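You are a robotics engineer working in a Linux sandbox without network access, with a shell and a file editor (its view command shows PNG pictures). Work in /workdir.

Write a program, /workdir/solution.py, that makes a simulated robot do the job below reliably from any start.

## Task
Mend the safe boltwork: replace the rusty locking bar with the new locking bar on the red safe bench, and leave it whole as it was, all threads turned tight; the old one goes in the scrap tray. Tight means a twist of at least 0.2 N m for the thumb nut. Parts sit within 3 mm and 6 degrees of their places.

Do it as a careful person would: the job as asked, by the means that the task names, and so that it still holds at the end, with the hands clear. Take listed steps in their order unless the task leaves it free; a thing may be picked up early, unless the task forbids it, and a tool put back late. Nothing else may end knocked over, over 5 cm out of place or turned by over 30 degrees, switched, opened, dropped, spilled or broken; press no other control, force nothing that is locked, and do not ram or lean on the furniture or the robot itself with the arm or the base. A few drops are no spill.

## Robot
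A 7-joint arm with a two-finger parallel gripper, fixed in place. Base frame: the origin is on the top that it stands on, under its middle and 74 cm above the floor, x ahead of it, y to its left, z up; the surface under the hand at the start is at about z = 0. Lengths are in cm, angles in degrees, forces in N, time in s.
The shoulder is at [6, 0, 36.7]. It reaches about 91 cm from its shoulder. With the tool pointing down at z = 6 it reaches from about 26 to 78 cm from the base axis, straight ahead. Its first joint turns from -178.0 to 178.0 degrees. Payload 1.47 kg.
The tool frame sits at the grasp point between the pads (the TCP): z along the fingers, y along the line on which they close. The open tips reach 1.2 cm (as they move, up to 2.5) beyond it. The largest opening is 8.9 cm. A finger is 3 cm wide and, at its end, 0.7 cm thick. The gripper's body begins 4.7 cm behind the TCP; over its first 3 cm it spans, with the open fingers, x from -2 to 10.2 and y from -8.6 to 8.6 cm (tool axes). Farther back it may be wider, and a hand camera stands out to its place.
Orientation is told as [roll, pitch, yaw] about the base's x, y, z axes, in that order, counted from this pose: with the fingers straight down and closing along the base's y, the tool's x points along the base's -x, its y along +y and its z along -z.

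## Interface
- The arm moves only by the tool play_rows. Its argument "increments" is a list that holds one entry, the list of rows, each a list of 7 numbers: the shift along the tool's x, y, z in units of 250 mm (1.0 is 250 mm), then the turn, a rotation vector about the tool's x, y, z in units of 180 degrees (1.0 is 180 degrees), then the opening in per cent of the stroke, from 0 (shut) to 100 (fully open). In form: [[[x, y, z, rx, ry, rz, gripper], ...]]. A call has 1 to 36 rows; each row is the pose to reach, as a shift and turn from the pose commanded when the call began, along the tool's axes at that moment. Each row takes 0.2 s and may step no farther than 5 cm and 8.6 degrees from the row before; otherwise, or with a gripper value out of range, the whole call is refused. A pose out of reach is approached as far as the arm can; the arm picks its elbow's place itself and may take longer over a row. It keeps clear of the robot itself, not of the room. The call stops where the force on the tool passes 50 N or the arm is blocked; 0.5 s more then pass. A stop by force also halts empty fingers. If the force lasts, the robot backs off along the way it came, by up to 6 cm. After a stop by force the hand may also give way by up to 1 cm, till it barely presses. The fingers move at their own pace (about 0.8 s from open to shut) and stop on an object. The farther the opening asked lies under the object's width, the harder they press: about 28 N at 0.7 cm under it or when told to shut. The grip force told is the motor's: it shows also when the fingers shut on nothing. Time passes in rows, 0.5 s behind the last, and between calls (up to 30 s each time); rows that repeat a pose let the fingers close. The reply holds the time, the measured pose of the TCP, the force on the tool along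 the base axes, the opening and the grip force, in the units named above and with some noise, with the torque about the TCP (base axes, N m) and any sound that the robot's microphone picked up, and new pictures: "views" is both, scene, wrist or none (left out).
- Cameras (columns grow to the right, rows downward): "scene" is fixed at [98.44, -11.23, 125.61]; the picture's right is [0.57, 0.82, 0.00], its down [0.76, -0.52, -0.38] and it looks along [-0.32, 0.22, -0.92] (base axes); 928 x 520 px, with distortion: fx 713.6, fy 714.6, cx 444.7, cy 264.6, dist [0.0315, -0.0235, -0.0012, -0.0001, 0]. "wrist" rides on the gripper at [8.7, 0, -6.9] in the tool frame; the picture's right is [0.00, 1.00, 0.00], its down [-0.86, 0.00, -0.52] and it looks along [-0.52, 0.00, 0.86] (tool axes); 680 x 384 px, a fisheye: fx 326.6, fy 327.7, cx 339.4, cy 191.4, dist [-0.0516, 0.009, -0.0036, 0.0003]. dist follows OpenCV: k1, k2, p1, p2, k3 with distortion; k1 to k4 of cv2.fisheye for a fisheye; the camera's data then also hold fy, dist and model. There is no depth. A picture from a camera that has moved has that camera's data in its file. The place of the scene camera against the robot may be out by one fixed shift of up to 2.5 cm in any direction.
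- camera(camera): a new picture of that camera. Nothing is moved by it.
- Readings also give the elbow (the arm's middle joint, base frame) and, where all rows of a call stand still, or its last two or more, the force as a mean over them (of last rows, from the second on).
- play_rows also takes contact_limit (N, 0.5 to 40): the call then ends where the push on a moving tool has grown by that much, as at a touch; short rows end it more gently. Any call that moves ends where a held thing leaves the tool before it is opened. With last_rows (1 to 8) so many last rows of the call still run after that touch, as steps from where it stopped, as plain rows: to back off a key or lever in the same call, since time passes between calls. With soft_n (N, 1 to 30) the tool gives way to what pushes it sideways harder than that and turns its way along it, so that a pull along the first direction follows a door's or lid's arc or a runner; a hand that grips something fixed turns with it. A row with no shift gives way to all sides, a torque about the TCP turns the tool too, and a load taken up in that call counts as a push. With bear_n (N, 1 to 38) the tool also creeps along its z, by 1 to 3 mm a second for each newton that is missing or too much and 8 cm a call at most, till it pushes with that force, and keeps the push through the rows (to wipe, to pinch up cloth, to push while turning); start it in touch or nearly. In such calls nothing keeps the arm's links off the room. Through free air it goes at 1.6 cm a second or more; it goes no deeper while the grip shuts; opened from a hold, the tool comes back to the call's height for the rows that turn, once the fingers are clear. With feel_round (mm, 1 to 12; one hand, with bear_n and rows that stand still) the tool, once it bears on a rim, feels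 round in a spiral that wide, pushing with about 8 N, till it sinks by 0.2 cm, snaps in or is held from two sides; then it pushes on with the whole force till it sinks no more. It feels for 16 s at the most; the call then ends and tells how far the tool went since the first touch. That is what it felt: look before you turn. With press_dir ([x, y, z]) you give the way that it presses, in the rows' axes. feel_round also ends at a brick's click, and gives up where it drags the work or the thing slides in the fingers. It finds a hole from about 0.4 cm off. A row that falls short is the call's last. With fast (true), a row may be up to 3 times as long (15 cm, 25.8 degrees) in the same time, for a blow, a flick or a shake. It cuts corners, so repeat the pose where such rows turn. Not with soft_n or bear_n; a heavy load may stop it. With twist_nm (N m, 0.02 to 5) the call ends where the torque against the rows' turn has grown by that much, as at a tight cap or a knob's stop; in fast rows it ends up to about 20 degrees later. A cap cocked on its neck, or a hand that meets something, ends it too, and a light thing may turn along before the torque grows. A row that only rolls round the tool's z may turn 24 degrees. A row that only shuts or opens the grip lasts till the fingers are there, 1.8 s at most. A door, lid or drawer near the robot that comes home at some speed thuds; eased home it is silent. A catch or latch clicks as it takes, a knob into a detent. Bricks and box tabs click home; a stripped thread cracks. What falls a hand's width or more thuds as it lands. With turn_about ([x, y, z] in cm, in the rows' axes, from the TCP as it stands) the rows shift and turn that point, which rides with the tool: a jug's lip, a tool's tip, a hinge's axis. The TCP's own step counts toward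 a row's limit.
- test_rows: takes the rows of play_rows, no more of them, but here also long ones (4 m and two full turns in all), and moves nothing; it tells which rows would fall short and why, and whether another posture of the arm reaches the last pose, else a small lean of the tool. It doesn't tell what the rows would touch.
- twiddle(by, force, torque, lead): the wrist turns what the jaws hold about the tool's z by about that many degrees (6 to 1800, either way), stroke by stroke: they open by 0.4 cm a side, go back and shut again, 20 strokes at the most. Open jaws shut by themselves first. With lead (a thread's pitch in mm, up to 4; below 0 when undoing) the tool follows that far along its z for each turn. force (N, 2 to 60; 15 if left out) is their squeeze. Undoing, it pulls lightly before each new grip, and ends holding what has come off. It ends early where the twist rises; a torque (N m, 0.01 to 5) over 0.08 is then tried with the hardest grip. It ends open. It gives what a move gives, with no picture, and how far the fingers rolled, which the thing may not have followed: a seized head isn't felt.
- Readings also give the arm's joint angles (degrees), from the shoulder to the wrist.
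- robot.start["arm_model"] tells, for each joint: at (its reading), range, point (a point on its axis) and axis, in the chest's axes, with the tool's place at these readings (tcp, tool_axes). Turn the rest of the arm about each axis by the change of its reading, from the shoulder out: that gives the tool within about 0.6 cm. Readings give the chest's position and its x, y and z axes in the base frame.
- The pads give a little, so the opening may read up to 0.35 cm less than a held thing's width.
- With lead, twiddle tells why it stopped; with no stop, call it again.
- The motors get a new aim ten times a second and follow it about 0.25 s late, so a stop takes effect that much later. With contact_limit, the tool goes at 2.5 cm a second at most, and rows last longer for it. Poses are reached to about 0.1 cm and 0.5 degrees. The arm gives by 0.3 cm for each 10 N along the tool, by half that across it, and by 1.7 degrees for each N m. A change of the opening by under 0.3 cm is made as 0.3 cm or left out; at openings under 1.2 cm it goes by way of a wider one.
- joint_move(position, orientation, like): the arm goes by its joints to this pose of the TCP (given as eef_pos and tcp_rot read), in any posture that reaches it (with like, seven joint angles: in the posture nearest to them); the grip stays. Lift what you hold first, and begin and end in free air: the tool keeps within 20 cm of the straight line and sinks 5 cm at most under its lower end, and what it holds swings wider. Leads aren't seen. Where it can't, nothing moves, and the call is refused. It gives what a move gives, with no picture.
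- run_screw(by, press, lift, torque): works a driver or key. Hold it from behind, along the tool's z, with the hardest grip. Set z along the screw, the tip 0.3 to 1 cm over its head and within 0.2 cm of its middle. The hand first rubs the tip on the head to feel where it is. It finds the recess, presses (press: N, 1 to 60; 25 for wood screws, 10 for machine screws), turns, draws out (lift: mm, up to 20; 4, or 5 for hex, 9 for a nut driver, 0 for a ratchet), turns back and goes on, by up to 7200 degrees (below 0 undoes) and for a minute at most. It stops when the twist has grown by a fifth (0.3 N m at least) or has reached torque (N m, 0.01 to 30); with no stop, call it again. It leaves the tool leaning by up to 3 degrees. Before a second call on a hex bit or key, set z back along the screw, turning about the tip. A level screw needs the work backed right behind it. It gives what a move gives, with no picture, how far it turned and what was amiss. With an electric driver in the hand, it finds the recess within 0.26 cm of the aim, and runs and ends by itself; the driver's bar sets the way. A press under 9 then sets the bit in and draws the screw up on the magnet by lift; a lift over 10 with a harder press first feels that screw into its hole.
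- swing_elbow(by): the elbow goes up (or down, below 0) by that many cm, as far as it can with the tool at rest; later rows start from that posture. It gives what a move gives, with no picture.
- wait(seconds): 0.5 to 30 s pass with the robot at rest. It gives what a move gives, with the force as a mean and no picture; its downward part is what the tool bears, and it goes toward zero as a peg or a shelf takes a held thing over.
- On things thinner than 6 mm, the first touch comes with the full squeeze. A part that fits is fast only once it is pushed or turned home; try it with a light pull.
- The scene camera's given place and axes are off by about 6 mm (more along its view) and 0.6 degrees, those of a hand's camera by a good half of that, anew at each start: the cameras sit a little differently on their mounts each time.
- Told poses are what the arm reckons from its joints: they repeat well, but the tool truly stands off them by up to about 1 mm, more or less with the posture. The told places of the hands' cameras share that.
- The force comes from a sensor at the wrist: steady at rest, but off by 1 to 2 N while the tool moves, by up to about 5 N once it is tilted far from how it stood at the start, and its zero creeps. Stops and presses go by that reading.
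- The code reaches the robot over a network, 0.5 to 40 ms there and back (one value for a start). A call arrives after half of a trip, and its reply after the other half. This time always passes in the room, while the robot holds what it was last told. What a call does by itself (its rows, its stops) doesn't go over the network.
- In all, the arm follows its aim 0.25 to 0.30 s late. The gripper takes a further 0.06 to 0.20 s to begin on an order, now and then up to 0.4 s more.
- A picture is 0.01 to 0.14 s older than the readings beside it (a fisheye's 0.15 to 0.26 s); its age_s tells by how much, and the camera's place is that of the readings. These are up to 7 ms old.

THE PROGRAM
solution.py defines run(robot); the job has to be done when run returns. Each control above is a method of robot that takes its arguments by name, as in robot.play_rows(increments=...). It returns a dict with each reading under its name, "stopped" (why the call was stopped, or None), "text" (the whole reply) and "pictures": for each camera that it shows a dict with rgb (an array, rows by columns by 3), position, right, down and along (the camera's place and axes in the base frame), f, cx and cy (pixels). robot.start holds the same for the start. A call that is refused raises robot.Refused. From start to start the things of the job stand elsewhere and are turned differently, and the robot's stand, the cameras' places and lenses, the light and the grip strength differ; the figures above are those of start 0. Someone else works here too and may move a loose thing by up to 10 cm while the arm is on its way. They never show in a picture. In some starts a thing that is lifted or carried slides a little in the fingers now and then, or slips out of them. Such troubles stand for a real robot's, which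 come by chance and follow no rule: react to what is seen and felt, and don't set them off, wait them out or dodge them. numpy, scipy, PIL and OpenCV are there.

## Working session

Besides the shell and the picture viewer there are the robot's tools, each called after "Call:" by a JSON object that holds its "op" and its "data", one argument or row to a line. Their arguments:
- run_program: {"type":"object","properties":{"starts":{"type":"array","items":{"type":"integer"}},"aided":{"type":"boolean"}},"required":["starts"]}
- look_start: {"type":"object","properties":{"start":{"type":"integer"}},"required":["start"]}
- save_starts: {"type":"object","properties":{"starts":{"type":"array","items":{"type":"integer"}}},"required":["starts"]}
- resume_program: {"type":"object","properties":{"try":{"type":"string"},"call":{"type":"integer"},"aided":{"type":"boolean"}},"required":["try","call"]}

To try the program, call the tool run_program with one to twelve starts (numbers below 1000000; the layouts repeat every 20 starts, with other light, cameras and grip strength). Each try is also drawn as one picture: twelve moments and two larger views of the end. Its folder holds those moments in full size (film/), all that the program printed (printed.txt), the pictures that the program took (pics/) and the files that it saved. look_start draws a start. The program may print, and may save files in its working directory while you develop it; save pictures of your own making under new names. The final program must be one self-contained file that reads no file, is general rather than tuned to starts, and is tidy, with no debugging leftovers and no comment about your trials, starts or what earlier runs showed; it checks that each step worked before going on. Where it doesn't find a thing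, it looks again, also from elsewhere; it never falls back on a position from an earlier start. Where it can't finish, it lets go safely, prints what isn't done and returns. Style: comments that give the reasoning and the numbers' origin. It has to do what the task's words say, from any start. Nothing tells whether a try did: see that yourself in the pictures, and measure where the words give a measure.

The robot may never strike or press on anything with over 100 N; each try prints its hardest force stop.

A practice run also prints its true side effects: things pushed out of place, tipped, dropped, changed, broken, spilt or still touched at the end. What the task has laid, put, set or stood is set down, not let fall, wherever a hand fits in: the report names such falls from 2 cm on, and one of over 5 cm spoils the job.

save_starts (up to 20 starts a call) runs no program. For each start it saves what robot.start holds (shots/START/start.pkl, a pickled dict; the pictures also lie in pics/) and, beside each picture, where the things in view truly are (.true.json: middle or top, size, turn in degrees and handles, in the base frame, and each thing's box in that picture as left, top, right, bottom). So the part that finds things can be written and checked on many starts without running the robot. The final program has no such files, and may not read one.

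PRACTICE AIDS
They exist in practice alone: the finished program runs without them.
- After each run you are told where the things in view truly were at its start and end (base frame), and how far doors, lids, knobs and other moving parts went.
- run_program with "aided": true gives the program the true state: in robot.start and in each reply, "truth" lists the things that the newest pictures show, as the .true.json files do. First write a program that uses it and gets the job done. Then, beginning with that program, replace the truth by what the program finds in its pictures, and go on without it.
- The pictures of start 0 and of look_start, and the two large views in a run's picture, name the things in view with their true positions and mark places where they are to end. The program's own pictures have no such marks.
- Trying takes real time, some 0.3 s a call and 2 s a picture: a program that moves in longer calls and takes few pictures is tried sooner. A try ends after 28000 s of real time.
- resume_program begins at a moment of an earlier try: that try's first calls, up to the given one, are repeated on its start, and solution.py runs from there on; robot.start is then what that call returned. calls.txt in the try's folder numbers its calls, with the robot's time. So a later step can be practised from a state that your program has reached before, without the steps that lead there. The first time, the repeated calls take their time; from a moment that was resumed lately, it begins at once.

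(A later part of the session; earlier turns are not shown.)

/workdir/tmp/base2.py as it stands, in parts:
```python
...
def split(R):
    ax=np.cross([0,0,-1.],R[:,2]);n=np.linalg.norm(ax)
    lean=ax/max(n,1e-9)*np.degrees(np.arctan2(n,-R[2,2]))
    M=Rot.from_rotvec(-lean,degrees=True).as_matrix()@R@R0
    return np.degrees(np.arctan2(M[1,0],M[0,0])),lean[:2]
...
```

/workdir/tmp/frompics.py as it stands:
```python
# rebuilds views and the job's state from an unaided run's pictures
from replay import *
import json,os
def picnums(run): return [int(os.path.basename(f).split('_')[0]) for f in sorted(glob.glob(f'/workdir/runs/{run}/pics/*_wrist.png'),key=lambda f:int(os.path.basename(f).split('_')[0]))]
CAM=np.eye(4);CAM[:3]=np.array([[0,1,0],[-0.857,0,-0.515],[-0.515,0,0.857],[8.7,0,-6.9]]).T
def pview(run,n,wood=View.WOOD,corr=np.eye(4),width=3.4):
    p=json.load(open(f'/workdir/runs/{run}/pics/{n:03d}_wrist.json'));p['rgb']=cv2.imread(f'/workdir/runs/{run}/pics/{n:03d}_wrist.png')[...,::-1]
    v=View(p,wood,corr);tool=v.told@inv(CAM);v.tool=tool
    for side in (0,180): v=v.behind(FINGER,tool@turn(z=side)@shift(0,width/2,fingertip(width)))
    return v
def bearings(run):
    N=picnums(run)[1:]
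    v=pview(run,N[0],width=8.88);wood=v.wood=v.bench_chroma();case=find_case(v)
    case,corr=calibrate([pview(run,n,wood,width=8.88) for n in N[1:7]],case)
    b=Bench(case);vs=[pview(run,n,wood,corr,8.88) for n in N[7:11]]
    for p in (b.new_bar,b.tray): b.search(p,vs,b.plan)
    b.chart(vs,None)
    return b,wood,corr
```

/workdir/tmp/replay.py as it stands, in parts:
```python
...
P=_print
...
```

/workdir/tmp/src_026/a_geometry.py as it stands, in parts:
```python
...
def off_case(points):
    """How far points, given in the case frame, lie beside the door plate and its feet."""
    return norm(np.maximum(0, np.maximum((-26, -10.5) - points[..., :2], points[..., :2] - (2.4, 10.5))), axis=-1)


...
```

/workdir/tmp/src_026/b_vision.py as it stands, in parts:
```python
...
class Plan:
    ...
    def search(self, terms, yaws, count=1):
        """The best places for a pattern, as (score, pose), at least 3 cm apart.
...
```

View /workdir/tmp/m.png

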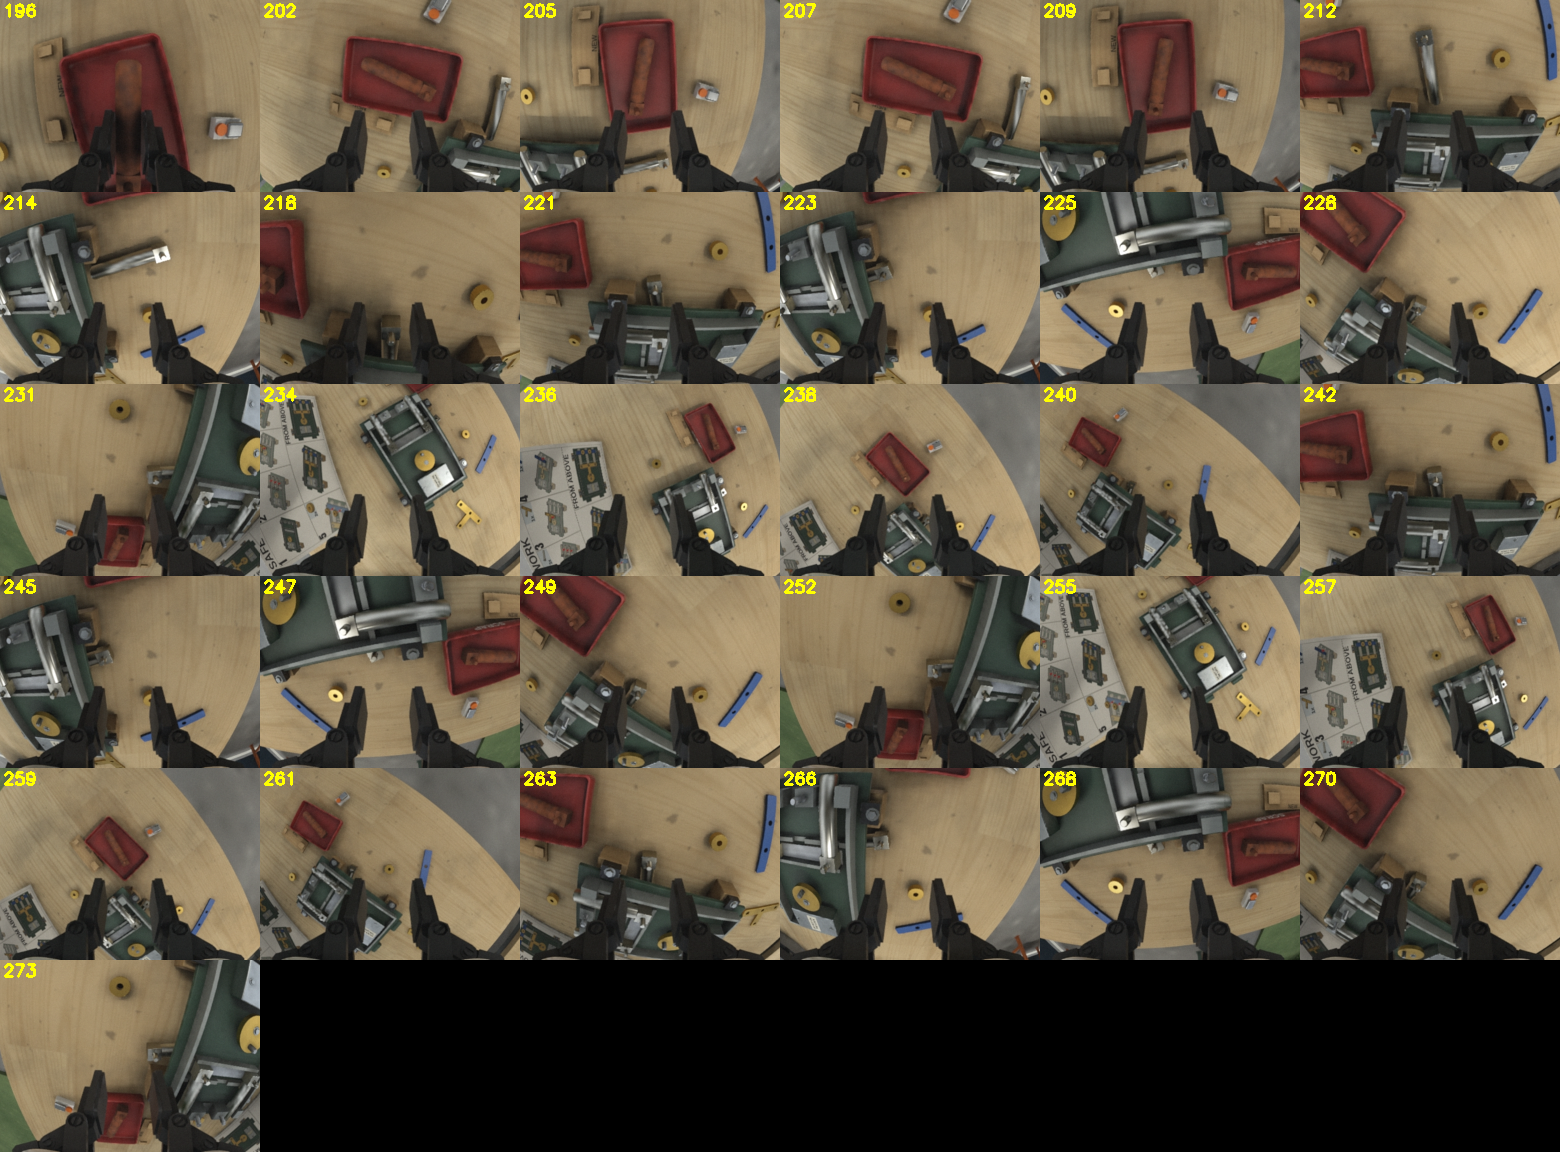

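```bash
cd /workdir/tmp && echo "__all__=[k for k in globals() if not k.startswith('__')]" >> frompics.py && rm m.png && python t30.py
```

```text
[0 0]  survey new locking bar True 0.97(0.95)/0 0.89(0.99)/1 0.88(0.99)/2 [ -5.3 -14.    1.  -79.4   0. ]  2.5
[0 0]  survey scrap tray True 1.43(1.41)/0 [ 11.3 -13.8   0.    6.1   0. ]  0.2
[ -7.6  -6.2   1.  102.8   0. ]
218 0.4947243928909302 [0.3]
221 0.6326912045478821 [0.32]
223 0.713977038860321 [0.3]
225 0.6414095759391785 [0.27]
228 0.6776123642921448 [0.32]
231 0.7157526016235352 [0.34]
1.007669 [ -7.7  -6.1   1.  103.6   0. ]
[array([  9.7, -27.3,   1. , 134.8,   0. ]), array([  -6.2,  -38.9,    1. , -177.2,    0. ]), array([  6.6,   2. ,   9.5, 134.8,   0. ]), array([  -3.5,  -36.3,    3.4, -177.2,    0. ]), array([-12.3, -34.2,   9.2, 136.3,  33.6]), array([-11.7, -34.8,   9.7, 136.7,  19.4])]
[0 0]  DRAG new locking bar [ -6.3 -11.9   3.6 -90.   10. ] 0 1.4 [-0.3 -3.   0. ] 1.9
```

View /workdir/tmp/m.png

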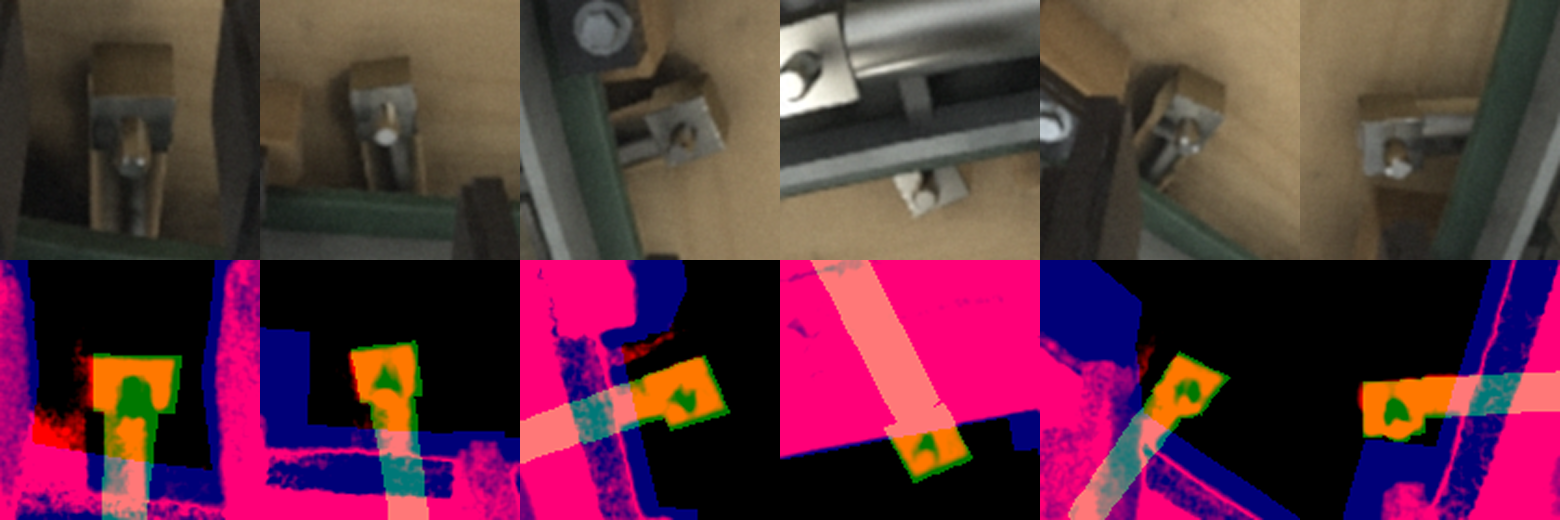

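```bash
cd /workdir/tmp && python - <<'E'
from replay import *
import re
D=collections.defaultdict(list)
for f in sorted(glob.glob('/workdir/runs/0[12]*/log.txt')):
    if int(f.split('/')[-2][:3])<13: continue
    for l in open(f):
        m=re.search(r'lower (.*?) -?\d\S* \[(.*)\]',l)
        if m:
            v=np.array(m[2].split(),float)
            if v[2]<2 and 'rusty' not in m[1]: D[m[1]].append(v[:2])
for k,v in D.items():
    d=off_case(np.array(v));P(k,len(d),np.percentile(d,[0,10,50,90,100]))
P(collections.Counter(tuple(x) for x in np.round(D['thumb nut']).astype(int).tolist()).most_common(14))
E
```

```text
thumb nut 129 [ 3.6   3.84  6.    9.   12.  ]
guide strap 34 [ 7.   9.  10.5 13.5 15. ]
bolt carrier 35 [ 9.    9.34 10.5  17.7  18.  ]
new locking bar 10 [ 3.6   3.6  17.4  18.04 18.44]
[((-6, -16), 22), ((-6, -18), 15), ((4, -15), 11), ((9, 4), 8), ((-8, -16), 7), ((-15, -16), 6), ((9, -15), 6), ((6, 0), 6), ((6, -2), 6), ((12, -15), 6), ((-14, -16), 5), ((-10, -16), 3), ((6, 14), 2), ((-16, -16), 2)]
```

```bash
cd /workdir && ls && ls src && wc -l src/*.py solution.py && cmp solution.py tmp/final_033.py && echo same && cat tmp/build.sh
```

```text
pics
runs
shots
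solution.py
src
start0
tmp
a_geometry.py
b_vision.py
c_hand.py
d_planning.py
e_handling.py
f_job.py
   267 src/a_geometry.py
   381 src/b_vision.py
   216 src/c_hand.py
   499 src/d_planning.py
   273 src/e_handling.py
   261 src/f_job.py
  1897 solution.py
  3794 total
same
#!/bin/bash
# build.sh [final | inject "{'thumb':.5,'guide':1,'bolt':1,'rusty':1,'new':1}"]
cd /workdir
cat src/[a-z]_*.py > solution.py
[ "$1" = final ] || cat tmp/dev.py >> solution.py
[ "$1" = inject ] && sed "s/PROB/$2/" tmp/inject.py >> solution.py
python -c "import solution" && wc -l solution.py; rm -rf __pycache__
```

```bash
cd /workdir && sed -n 1,520p solution.py
```

```text
"""Mend the safe boltwork: exchange the rusty locking bar for the new one.

The leaflet builds the boltwork up as bars, bolt carrier, guide strap, thumb
nuts.  So nuts, strap and carrier come off and are parked on the bench, the
rusty bar goes to the scrap tray, and the new bar and the parked parts go in.

Every part is found in the hand camera's pictures just before it is gripped,
measured again between the fingers before it is fitted, and looked at once
more after it has been let go.

Units are cm, degrees, N and N m.  A pose is a 4 x 4 matrix.  The case frame
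has its origin on the bench under the middle of the guide strap, x along the
bars toward their tips and z up.
"""
import collections
import copy
import functools
import itertools

import cv2
import numpy as np
from scipy import ndimage
from scipy.spatial.transform import Rotation

# ------------------------------------------------------------------ poses

UP = np.array([0.0, 0.0, 1.0])
inv = np.linalg.inv
norm = np.linalg.norm


def pose(position=(0, 0, 0), rotvec=(0, 0, 0)):
    result = np.eye(4)
    result[:3, :3] = cv2.Rodrigues(np.radians(np.asarray(rotvec, float)))[0]
    result[:3, 3] = position
    return result


def shift(x=0.0, y=0.0, z=0.0):
    return pose((x, y, z))


def turn(x=0.0, y=0.0, z=0.0):
    return pose(rotvec=(x, y, z))


def apply(frame, points):
    return np.asarray(points, float) @ frame[:3, :3].T + frame[:3, 3]


def moved_to(frame, position):
    result = frame.copy()
    result[:3, 3] = position
    return result


def at_height(frame, z):
    return moved_to(frame, (frame[0, 3], frame[1, 3], z))


def rotvec_of(frame):
    return Rotation.from_matrix(frame[:3, :3]).as_rotvec(degrees=True)


def yaw_of(frame):
    return np.degrees(np.arctan2(frame[1, 0], frame[0, 0]))


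def levelled(frame):
    return pose(frame[:3, 3], (0, 0, yaw_of(frame)))


def tilt_of(frame):
    """The angle between a frame's z axis and the vertical."""
    return np.degrees(np.arccos(np.clip(frame[2, 2], -1, 1)))


def righting(direction):
    """The rotation vector of the least turn that makes a direction point up."""
    axis = np.cross(direction, UP) + (0, 1e-9, 0)  # straight down, any level axis will do
    return axis / norm(axis) * np.degrees(np.arctan2(norm(axis), direction[2]))


def wrap(angle):
    return (angle + 180) % 360 - 180


def ramp(value, low, high):
    return np.clip((value - low) / (high - low), 0, 1)


def by_cost(options):
    return sorted(options, key=lambda option: option[0])


class Trouble(Exception):
    """A step has not worked; the message says what was seen or felt."""


# ----------------------------------------------------------------- shapes


def circle(radius, x=0.0, y=0.0, sides=24):
    angles = np.arange(sides) * 2 * np.pi / sides
    return np.c_[x + radius * np.cos(angles), y + radius * np.sin(angles)]


def polygon(corners, step=0.35):
    """An outline in short pieces, since the fisheye bends long edges."""
    corners = np.array(corners, float)
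    return np.vstack([np.linspace(a, b, int(np.ceil(norm(b - a) / step)), endpoint=False)
                      for a, b in zip(corners, np.roll(corners, -1, 0))])


def rectangle(x0, x1, y0, y1, step=0.35):
    return polygon([(x0, y0), (x1, y0), (x1, y1), (x0, y1)], step)


class Solid:
    """A body made of prisms, as far as needed to draw it and trace its outline."""

    def __init__(self, colour=None, figure=None, level=0.0):
        self.colour = colour
        self.figure, self.level = figure, level  # its outline from above, and at what height
        self.points = np.zeros((0, 3))
        self.normals = np.zeros((0, 3))
        self.centres = np.zeros((0, 3))
        self.edges = np.zeros((0, 4), int)  # from, to, own face, face beyond
        self.caps = []                      # the faces that close a prism's ends
        self.patches = []                   # (loops, face of each) that never overlap

    def prism(self, outline, levels, holes=(), frame=np.eye(4), scales=None):
        """Adds an anticlockwise outline drawn out through the given heights."""
        scales = np.ones(len(levels)) if scales is None else scales
        owner, tops, bottoms = {}, [], []

        def face(loops):
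            corners = self.points[loops[0]]
            normal = np.cross(corners, np.roll(corners, -1, 0)).sum(0)
            index = len(self.normals)
            self.normals = np.vstack([self.normals, normal / norm(normal)])
            self.centres = np.vstack([self.centres, corners.mean(0)])
            for loop in loops:
                owner.update({edge: index for edge in zip(loop, np.roll(loop, -1))})
            return index

        for ring in [outline] + [hole[::-1] for hole in holes]:
            grid = len(self.points) + np.arange(len(levels) * len(ring)).reshape(len(levels), -1)
            layers = [np.c_[ring * s, np.full(len(ring), z)] for z, s in zip(levels, scales)]
            self.points = np.vstack([self.points, apply(frame, np.vstack(layers))])
            after = np.roll(grid, -1, 1)
            quads = np.stack([grid[:-1], after[:-1], after[1:], grid[1:]], -1).reshape(-1, 4)
            self.patches.append((quads, [face([quad]) for quad in quads]))
            tops.append(grid[-1])
            bottoms.append(grid[0, ::-1])
        for loops in (tops, bottoms):
            self.caps.append(face(loops))
            self.patches.append((loops, self.caps[-1:] * len(loops)))
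        self.edges = np.vstack([self.edges, [(a, b, f, owner[b, a]) for (a, b), f in owner.items()]])
        return self

    def box(self, x0, x1, y0, y1, z0, z1, step=2.0):
        levels = np.linspace(z0, z1, int(np.ceil((z1 - z0) / step)) + 1)
        return self.prism(rectangle(x0, x1, y0, y1, step), levels)

    def shown(self, eye):
        """Which faces show the body's colour to a camera at this place."""
        rays = self.centres - eye[:3, 3]
        rays /= norm(rays, axis=1, keepdims=True)
        facing = np.sum(rays * self.normals, 1)
        return facing < 0, rays - 2 * facing[:, None] * self.normals


# The parts' sizes were measured in rectified pictures of the hand camera.
# Nut and plates have their origin in their lower face, the carrier's at its
# middle hole; a bar has it on its axis, halfway from the head to the tip.
NUT_RADIUS, NUT_HEIGHT, NUT_MIDDLE, BOSS, PLATE = 1.28, 1.6, 1.0, 0.42, 0.7
STUDS_Y = (-2.5, 2.5)
BAR_HALF, PIN_X = 5.4, -4.4
TRAY_HALF, TRAY_RIM, TRAY_FLOOR, TRAY_WALL = (8.0, 5.0), 2.4, 0.4, 0.4

TEE = polygon([(1.1, -6.2), (1.1, 6.2), (-1.1, 6.2), (-1.1, 1), (-6.2, 1), (-6.2, -1), (-1.1, -1), (-1.1, -6.2)])
OBLONG = rectangle(-1.1, 1.1, -7.2, 7.2)
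RIM = rectangle(-TRAY_HALF[0], TRAY_HALF[0], -TRAY_HALF[1], TRAY_HALF[1], 0.6)

NUT = Solid("brass", circle(NUT_RADIUS), NUT_HEIGHT).prism(
    circle(NUT_RADIUS, sides=36), [BOSS, 0.8, 1.2, NUT_HEIGHT], [circle(0.41)]).prism(circle(0.7, sides=12), [0, BOSS])
STRAP = Solid("blue", OBLONG, PLATE).prism(OBLONG, [0, PLATE], [circle(0.5, y=y) for y in STUDS_Y])
CARRIER = Solid("brass", TEE, PLATE).prism(
    TEE, [0, PLATE], [circle(0.52, x, y) for x, y in [(0, -5), (0, 0), (0, 5), (-5.2, 0)]])
TRAY = Solid("red", RIM, TRAY_RIM / 2).prism(RIM, np.linspace(0, TRAY_RIM, 5))


def bar_solid(colour):
    """Square head, round shank with a chamfered tip, and the pin on the head."""
    levels = np.r_[np.linspace(PIN_X + 1, BAR_HALF - 0.3, 15), BAR_HALF]
    bar = Solid(colour, rectangle(-BAR_HALF, BAR_HALF, -0.7, 0.7), 0.6)
    bar.box(-BAR_HALF, PIN_X + 1, -1, 1, -1, 1, 0.25)
    bar.prism(circle(1.0, sides=40), levels, frame=turn(y=90), scales=[1] * 15 + [0.8])
    return bar.prism(circle(0.4, PIN_X, sides=16), np.linspace(1, 2.3, 6))


NEW_BAR, RUSTY_BAR = bar_solid("steel"), bar_solid("rust")

# Where the parts sit in the case frame.
NUT_SEATS = [shift(0, y, 8.0) for y in STUDS_Y]
STRAP_SEAT = shift(0, 0, 7.3)
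CARRIER_SEAT = shift(-7.6, 0, 7.2)
BAR_SEAT = shift(-3.2, 0, 6.2)


def both_sides(x0, x1, y0, y1, z0, z1):
    return [(x0, x1, y0, y1, z0, z1), (x0, x1, -y1, -y0, z0, z1)]


# What stays of the boltwork, as boxes (x0, x1, y0, y1, z0, z1) in the case frame.
CASE_FLOOR, CASE_TOP, PIN_TOP, STUD_TOP = 4.2, 9.6, 8.5, 9.3
CASE_SHELL = [
    (-26.0, 2.4, -9.0, 9.0, 3.3, CASE_FLOOR),         # door plate with its hinges
    *both_sides(-23.7, 1.1, 7.2, 7.8, 4.2, 6.9),      # side walls
    (-23.7, -23.2, -7.8, 7.8, 4.2, 6.9),              # rear wall
    *both_sides(-1.1, 1.1, 1.1, 3.9, 4.2, 7.3),       # front wall, slotted for the bars
    *both_sides(-1.1, 1.1, 6.1, 7.8, 4.2, 7.3),
    (-22.7, -17.8, -4.2, 4.2, 4.2, 7.2),              # lock
    *both_sides(-3.2, -0.6, 8.4, 10.5, 3.3, 5.7),     # clamps
    *both_sides(-22.2, -19.6, 8.4, 10.5, 3.3, 5.7),
    *both_sides(-3.9, 0.1, 6.0, 10.5, 0, 3.3),        # feet
    *both_sides(-22.9, -18.9, 6.0, 10.5, 0, 3.3),
]
CASE_WORKS = [
    *both_sides(-8.6, 2.2, 4.0, 6.0, 5.7, 6.6),       # outer bars, roughly round
    *both_sides(-8.6, 2.2, 4.5, 5.5, 5.2, 7.2),
    *both_sides(-8.6, -6.6, 4.0, 6.0, 5.2, 7.2),      # their heads and pins
    *both_sides(-8.0, -7.2, 4.6, 5.4, 7.2, PIN_TOP),
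    *both_sides(-0.4, 0.4, 2.1, 2.9, 7.3, STUD_TOP),  # studs
    *both_sides(-6.0, -5.4, 1.1, 7.2, 4.2, 5.6),      # notched rib
    (-8.7, -5.4, -6.2, 6.2, 4.2, 5.2),                # bed of the heads
    (-9.2, -8.7, -6.2, 6.2, 4.2, 6.4),                # stop behind the heads
    (-16.9, -11.9, -0.8, 0.8, 4.2, 7.2),              # crank disc and its pin
    (-16.5, -12.3, -2.3, 2.3, 4.2, 7.2),
    (-13.2, -12.4, -0.4, 0.4, 7.2, PIN_TOP),
]
BAR_REST = [
    (9.8, 21.7, -8.1, -4.0, 0, 0.4),                  # the fixture's board for a spare bar
    (10.6, 12.6, -7.1, -5.1, 0.4, 1.1),               # and its two blocks
    (19.4, 21.0, -7.0, -5.3, 0.4, 1.1),
]
CASE = Solid()
for extent in CASE_SHELL:
    CASE.box(*extent)
CRANK = Solid("brass").prism(circle(2.5, -14.4), [6.0, 7.2])

# One finger with its linkage, from the middle of the pad's front edge.
FINGER = Solid().prism(
    polygon([(0, 0), (7.4, 0), (7.4, 5.3), (6.5, 5.3), (4.3, 1.8), (3.9, 1.3), (1, 1.3), (1, 0.7), (0, 0.7)], 1.0),
    [-1.55, 0, 1.55], frame=turn(y=90))


def off_case(points):
    """How far points, given in the case frame, lie beside the door plate and its feet."""
    return norm(np.maximum(0, np.maximum((-26, -10.5) - points[..., :2], points[..., :2] - (2.4, 10.5))), axis=-1)


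def fingertip(width):
    """How far the tips reach past the TCP: 1.2 when open, swinging out on 5.5 cm links."""
    return np.sqrt(5.5 ** 2 - (width / 2 - 0.89) ** 2) - 3.0


# ----------------------------------------------------------------- seeing


class View:
    """One picture with its camera; `hidden` marks pixels that tell nothing."""

    # Log of red and of blue over green for the bench's wood under neutral light.
    WOOD = np.array([0.175, -0.305])

    def __init__(self, picture, wood=WOOD, correction=np.eye(4)):
        self.picture, self.wood = picture, wood
        self.rgb = np.asarray(picture["rgb"], np.float32)
        self.told = np.eye(4)
        self.told[:3] = np.array([picture[k] for k in ("right", "down", "along", "position")], float).T
        self.camera = self.told @ correction
        self.colours = {}
        self.shades = np.log(cv2.GaussianBlur(self.rgb, (0, 0), 0.9) + 15)  # 15 tames the grain in the dark
        rows, columns = np.indices(self.rgb.shape[:2])
        # The fisheye's image circle is as wide as its picture.
        outside = np.hypot(columns - picture["cx"], rows - picture["cy"]) > picture["cx"] - 6
        self.hidden = outside & (picture.get("model") == "fisheye")

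    def pixels(self, local):
        """Columns and rows of points given in the camera's axes (OpenCV's lens models)."""
        lens = self.picture
        k = lens.get("dist", np.zeros(5))
        x, y, z = local[..., 0], local[..., 1], local[..., 2]
        if lens.get("model") == "fisheye":
            radius = np.hypot(x, y) + 1e-9
            angle = np.minimum(np.arctan2(radius, z), 1.9)
            scale = angle * np.polyval([k[3], k[2], k[1], k[0], 1], angle ** 2) / radius
            u, v = x * scale, y * scale
        else:
            x, y = (np.clip(c / np.maximum(z, 1e-3), -1, 1) for c in (x, y))
            r2 = x * x + y * y
            scale = np.polyval([k[4], k[1], k[0], 1], r2)
            u = x * scale + 2 * k[2] * x * y + k[3] * (r2 + 2 * x * x)
            v = y * scale + k[2] * (r2 + 2 * y * y) + 2 * k[3] * x * y
        return np.stack([lens["cx"] + lens["f"] * u, lens["cy"] + lens.get("fy", lens["f"]) * v], -1)

    def project(self, points):
        return self.pixels(apply(inv(self.camera), points))

    def chroma(self):
        smooth = np.log(cv2.GaussianBlur(self.rgb, (0, 0), 0.7) + 4)
        return smooth[..., [0, 2]] - smooth[..., [1]]

    def bench_chroma(self):
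        """The wood's chroma as this camera shows it: the median of what is near the expected one."""
        chroma, wood = self.chroma()[~self.hidden], self.WOOD
        for radius in (0.2, 0.12, 0.08):
            near = chroma[norm(chroma - wood, axis=1) < radius]
            wood = np.median(near, 0) if len(near) else wood
        return wood

    def colour(self, name):
        """How much each pixel looks like a material, from 0 to 1.

        Against the wood, which cancels the camera's cast, the (red, blue)
        chromas are: strap (-.45, .68), brass (.05, -.38), rust (.32, .01),
        tray (.62, .25), steel and paper (-.13, .22).
        """
        if not self.colours:
            red, blue = np.moveaxis(self.chroma() - np.float32(self.wood), -1, 0)
            lit = ramp(self.rgb.max(-1), 22, 38)
            glare = ramp(self.rgb[..., 1], 235, 250) * ramp(self.rgb[..., 1] - self.rgb[..., 2], 25, 50)
            self.colours.update({
                "blue": ramp(blue - red, 0.55, 0.95) * ramp(blue, 0.3, 0.5),
                "brass": np.maximum(ramp(-blue, 0.08, 0.26) * lit, glare),  # glaring brass is pale yellow
                "rust": ramp(red, 0.08, 0.24) * ramp(blue, 0.2, 0.1) * ramp(blue, -0.25, -0.12),
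                "red": ramp(red + blue, 0.35, 0.6) * ramp(red, 0.15, 0.3),
                "steel": ramp(blue - red, 0.07, 0.27) * ramp(blue - red, 0.8, 0.6) * ramp(red, -0.32, -0.24),
                "wood": ramp(np.hypot(red, blue), 0.2, 0.12) * lit,
            })
        return self.colours[name]

    def faces(self, solid, place):
        """The faces that show a solid's colour.  Polished steel is grey only
        where it mirrors what is above; elsewhere it takes the bench's colour."""
        facing, mirrored = solid.shown(inv(place) @ self.camera)
        if solid.colour == "steel":
            return facing & (mirrored @ place[2, :3] > 0.05)
        return facing

    def mask(self, solid, place, grow=0):
        shown = self.faces(solid, place)
        corners = np.round(self.project(apply(place, solid.points)) * 16).astype(np.int32)
        mask = np.zeros(self.hidden.shape, np.uint8)
        for loops, faces in solid.patches:
            drawn = [corners[loops[i]] for i in np.flatnonzero(shown[faces])]
            if drawn:
                cv2.fillPoly(mask, drawn, 1, shift=4)
        return cv2.dilate(mask, np.ones((2 * grow + 1,) * 2, np.uint8)) > 0

    def behind(self, solid, place, grow=2):
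        """The same view, less what this solid covers."""
        view = copy.copy(self)
        view.hidden = self.hidden | self.mask(solid, place, grow)
        return view


def sample(image, pixels, border=0.0):
    pixels = np.asarray(pixels, np.float32)
    grid = pixels if pixels.ndim == 3 else pixels[None]
    values = cv2.remap(np.asarray(image, np.float32), grid, None, cv2.INTER_LINEAR,
                       borderMode=cv2.BORDER_CONSTANT, borderValue=border)
    return values if pixels.ndim == 3 else values[0]


def match_outline(view, solid, place, reach):
    """Looks up to `reach` pixels to either side of a solid's edges for the true ones.

    Returns points of the solid, the edge's normal at each, and where the
    edge was found along that normal.
    """
    shown = view.faces(solid, place)
    own, beyond = shown[solid.edges[:, 2]], shown[solid.edges[:, 3]]
    # The rim of a nut's or plate's top may differ from the side below it in
    # shade only; such edges join in once the fit is close.
    rims = np.isin(solid.edges[:, 2], solid.caps) & (reach <= 4) & (solid.colour in ("brass", "blue"))
    used = own & (rims | ~beyond)
    edges, rims = solid.edges[used], rims[used]
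    if not len(edges):
        return np.zeros((0, 3)), np.zeros((0, 2)), np.zeros(0)
    points = solid.points[edges[:, :2]].mean(1)
    ends = view.project(apply(place, solid.points[edges[:, :2]]))
    along = ends[:, 1] - ends[:, 0]
    normals = np.c_[-along[:, 1], along[:, 0]] / (norm(along, axis=1, keepdims=True) + 1e-9)
    middles = view.project(apply(place, points))

    def profile(image, offsets, border=0.0):
        return sample(image, middles[:, None] + offsets[..., None] * normals[:, None], border)

    within = profile(view.mask(solid, place), np.array([2.0]))[:, 0] > 0.5
    rims &= within
    # The colour's fall over 2 px on either side, in half-pixel steps; nearer falls count more.
    offsets = np.arange(-reach - 2, reach + 2.1, 0.5)
    fall = cv2.filter2D(profile(view.colour(solid.colour), offsets), -1,
                        np.float32([[1, 1, 1, 1, 0, -1, -1, -1, -1]]) / 4)[:, 4:-4]
    raw = profile(view.rgb, offsets)
    fall[rims] = norm(raw[rims, 2:-6] - raw[rims, 6:-2], axis=-1) / 50
    fall *= profile(view.hidden, offsets[4:-4], 1.0) < 0.01
    best = np.argmax(fall * np.exp(-0.5 * (offsets[4:-4] / reach) ** 2), 1)
    found = offsets[4:-4][best]
    good = (fall[np.arange(len(best)), best] > 0.25) & (np.abs(found) < reach)
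    good &= (rims | ~within) & (sample(view.hidden, middles, 1.0) < 0.01)

    # Colour ratios pull an edge toward its darker side, so the last word goes
    # to the place where the raw pixels are halfway between the two sides.
    raw = profile(view.rgb, found[:, None] + np.arange(-2.5, 2.6, 0.5))
    contrast = raw[:, :1] - raw[:, -1:]
    inside = np.sum((raw - raw[:, -1:]) * contrast, -1) / (np.sum(contrast ** 2, -1) + 1)
    found = found + 0.5 * np.clip(inside, 0, 1).sum(1) - 2.75
    return points[good], normals[good], (np.sum(middles * normals, 1) + found)[good]


def fit_outlines(scene, spread, reaches):
    """Robust least squares of outlines onto edges, with a shrinking search.

    scene(x) lists (view, its camera, solid, its place) for the parameters x,
    which are expected to be zero, give or take `spread`.
    """
    spread = np.asarray(spread, float)
    x = np.zeros(len(spread))
    for reach in reaches:
        matches = []
        for view, camera, solid, place in scene(x):
            view.camera = camera
            matches.append(match_outline(view, solid, place, reach))

        def misses(at):
            return np.concatenate([
                np.sum(view.pixels(apply(inv(camera) @ place, points)) * normals, 1) - found
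                for (view, camera, _, place), (points, normals, found) in zip(scene(at), matches)])

        miss = misses(x)
        slopes = np.stack([(misses(x + 0.01 * step) - miss) / 0.01 for step in np.diag(spread)], 1)
        change = np.zeros(len(x))
        for _ in range(6):
            # Cauchy weights; neighbouring points err alike, so each counts as good to 2 px only.
            weights = 0.25 / (1 + ((miss + slopes @ change) / (0.3 * reach)) ** 2)
            change = -np.linalg.solve((slopes.T * weights) @ slopes + np.eye(len(x)),
                                      (slopes.T * weights) @ miss + x / spread)
        x = x + change * spread
    return x


def fit_pose(views, solid, guess, spread, reaches=(8, 6, 4, 3, 2), axes=np.eye(4)):
    """Refines a solid's pose.  `spread` says how far it may have shifted along
    and turned about the given axes, the turns being about its own origin."""
    pivot = moved_to(axes, guess[:3, 3])

    def place(x):
        return pivot @ pose(x[:3], x[3:]) @ inv(pivot) @ guess

    return place(fit_outlines(lambda x: [(v, v.camera, solid, place(x)) for v in views], spread, reaches))


def likeness(views, solid, place):
    """The share of a solid's colour inside its outline less that just outside: 1 at best."""
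    inner, outer = [], []
    for view in views:
        colour, body = view.colour(solid.colour), view.mask(solid, place)
        inner.append(colour[body & ~view.hidden])
        outer.append(colour[view.mask(solid, place, 4) & ~body & ~view.hidden])
    inner, outer = np.concatenate(inner), np.concatenate(outer)
    return float(inner.mean() - outer.mean()) if min(len(inner), len(outer)) > 30 else 0.0


def edge_strength(view, solid, places):
    """How well a solid's edges fall on a picture's, whatever the colours, at each of many similar places.

    A right place scores 0.35 to 0.55, a wrong one 0.2 to 0.3.
    """
    facing, _ = solid.shown(inv(places[len(places) // 2]) @ view.camera)
    own, beyond = solid.edges[:, 2:].T
    crease = (np.sum(solid.normals[own] * solid.normals[beyond], 1) < 0.9) & (own < beyond)
    corners = solid.points[solid.edges[facing[own] & (crease | ~facing[beyond]), :2]]

    def strengths(batch):
        ends = view.pixels(np.float32([apply(place, corners.reshape(-1, 3)) for place in inv(view.camera) @ batch]))
        middles, along = (ends[:, 1::2] + ends[:, ::2]) / 2, ends[:, 1::2] - ends[:, ::2]
        along *= 1.2 / (norm(along, axis=-1, keepdims=True) + 1e-9)  # edges are blurred over some 2 px
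        across, lengthwise = (norm(sample(view.shades, middles + step) - sample(view.shades, middles - step), axis=-1)
                              for step in (along[..., ::-1] * (-1, 1), along))
        contrast = np.maximum(across - lengthwise, 0)
        hidden = sample(view.hidden, middles, 1.0)
        return np.mean((1 - hidden) * contrast / (contrast + 0.15) + hidden * 0.2, 1)

    return np.concatenate([strengths(places[i:i + 500]) for i in range(0, len(places), 500)])  # sparing memory


def roughness(view, place, spots):
    """By what share a flat face's shade at these spots departs from an even slope; infinite if they are hidden."""
    pixels = view.project(apply(place, spots))
    shown = sample(view.hidden, pixels, 1.0) < 0.01
    if shown.mean() < 0.7:
        return np.inf
    shades = sample(view.shades, pixels[shown])
    slope = np.c_[spots[shown, :2], np.ones(len(shades))]
    return np.std(shades - slope @ np.linalg.lstsq(slope, shades, rcond=None)[0])


class Plan:
    """A level rectangle in some frame, onto which views are rectified."""

    def __init__(self, frame, x_range, y_range, cell):
        self.frame, self.cell = frame, cell
        self.xs, self.ys = np.arange(*x_range, cell), np.arange(*y_range, cell)
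        self.grid = np.stack(np.meshgrid(self.xs, self.ys), -1)

    def layers(self, views, colours, z):
```

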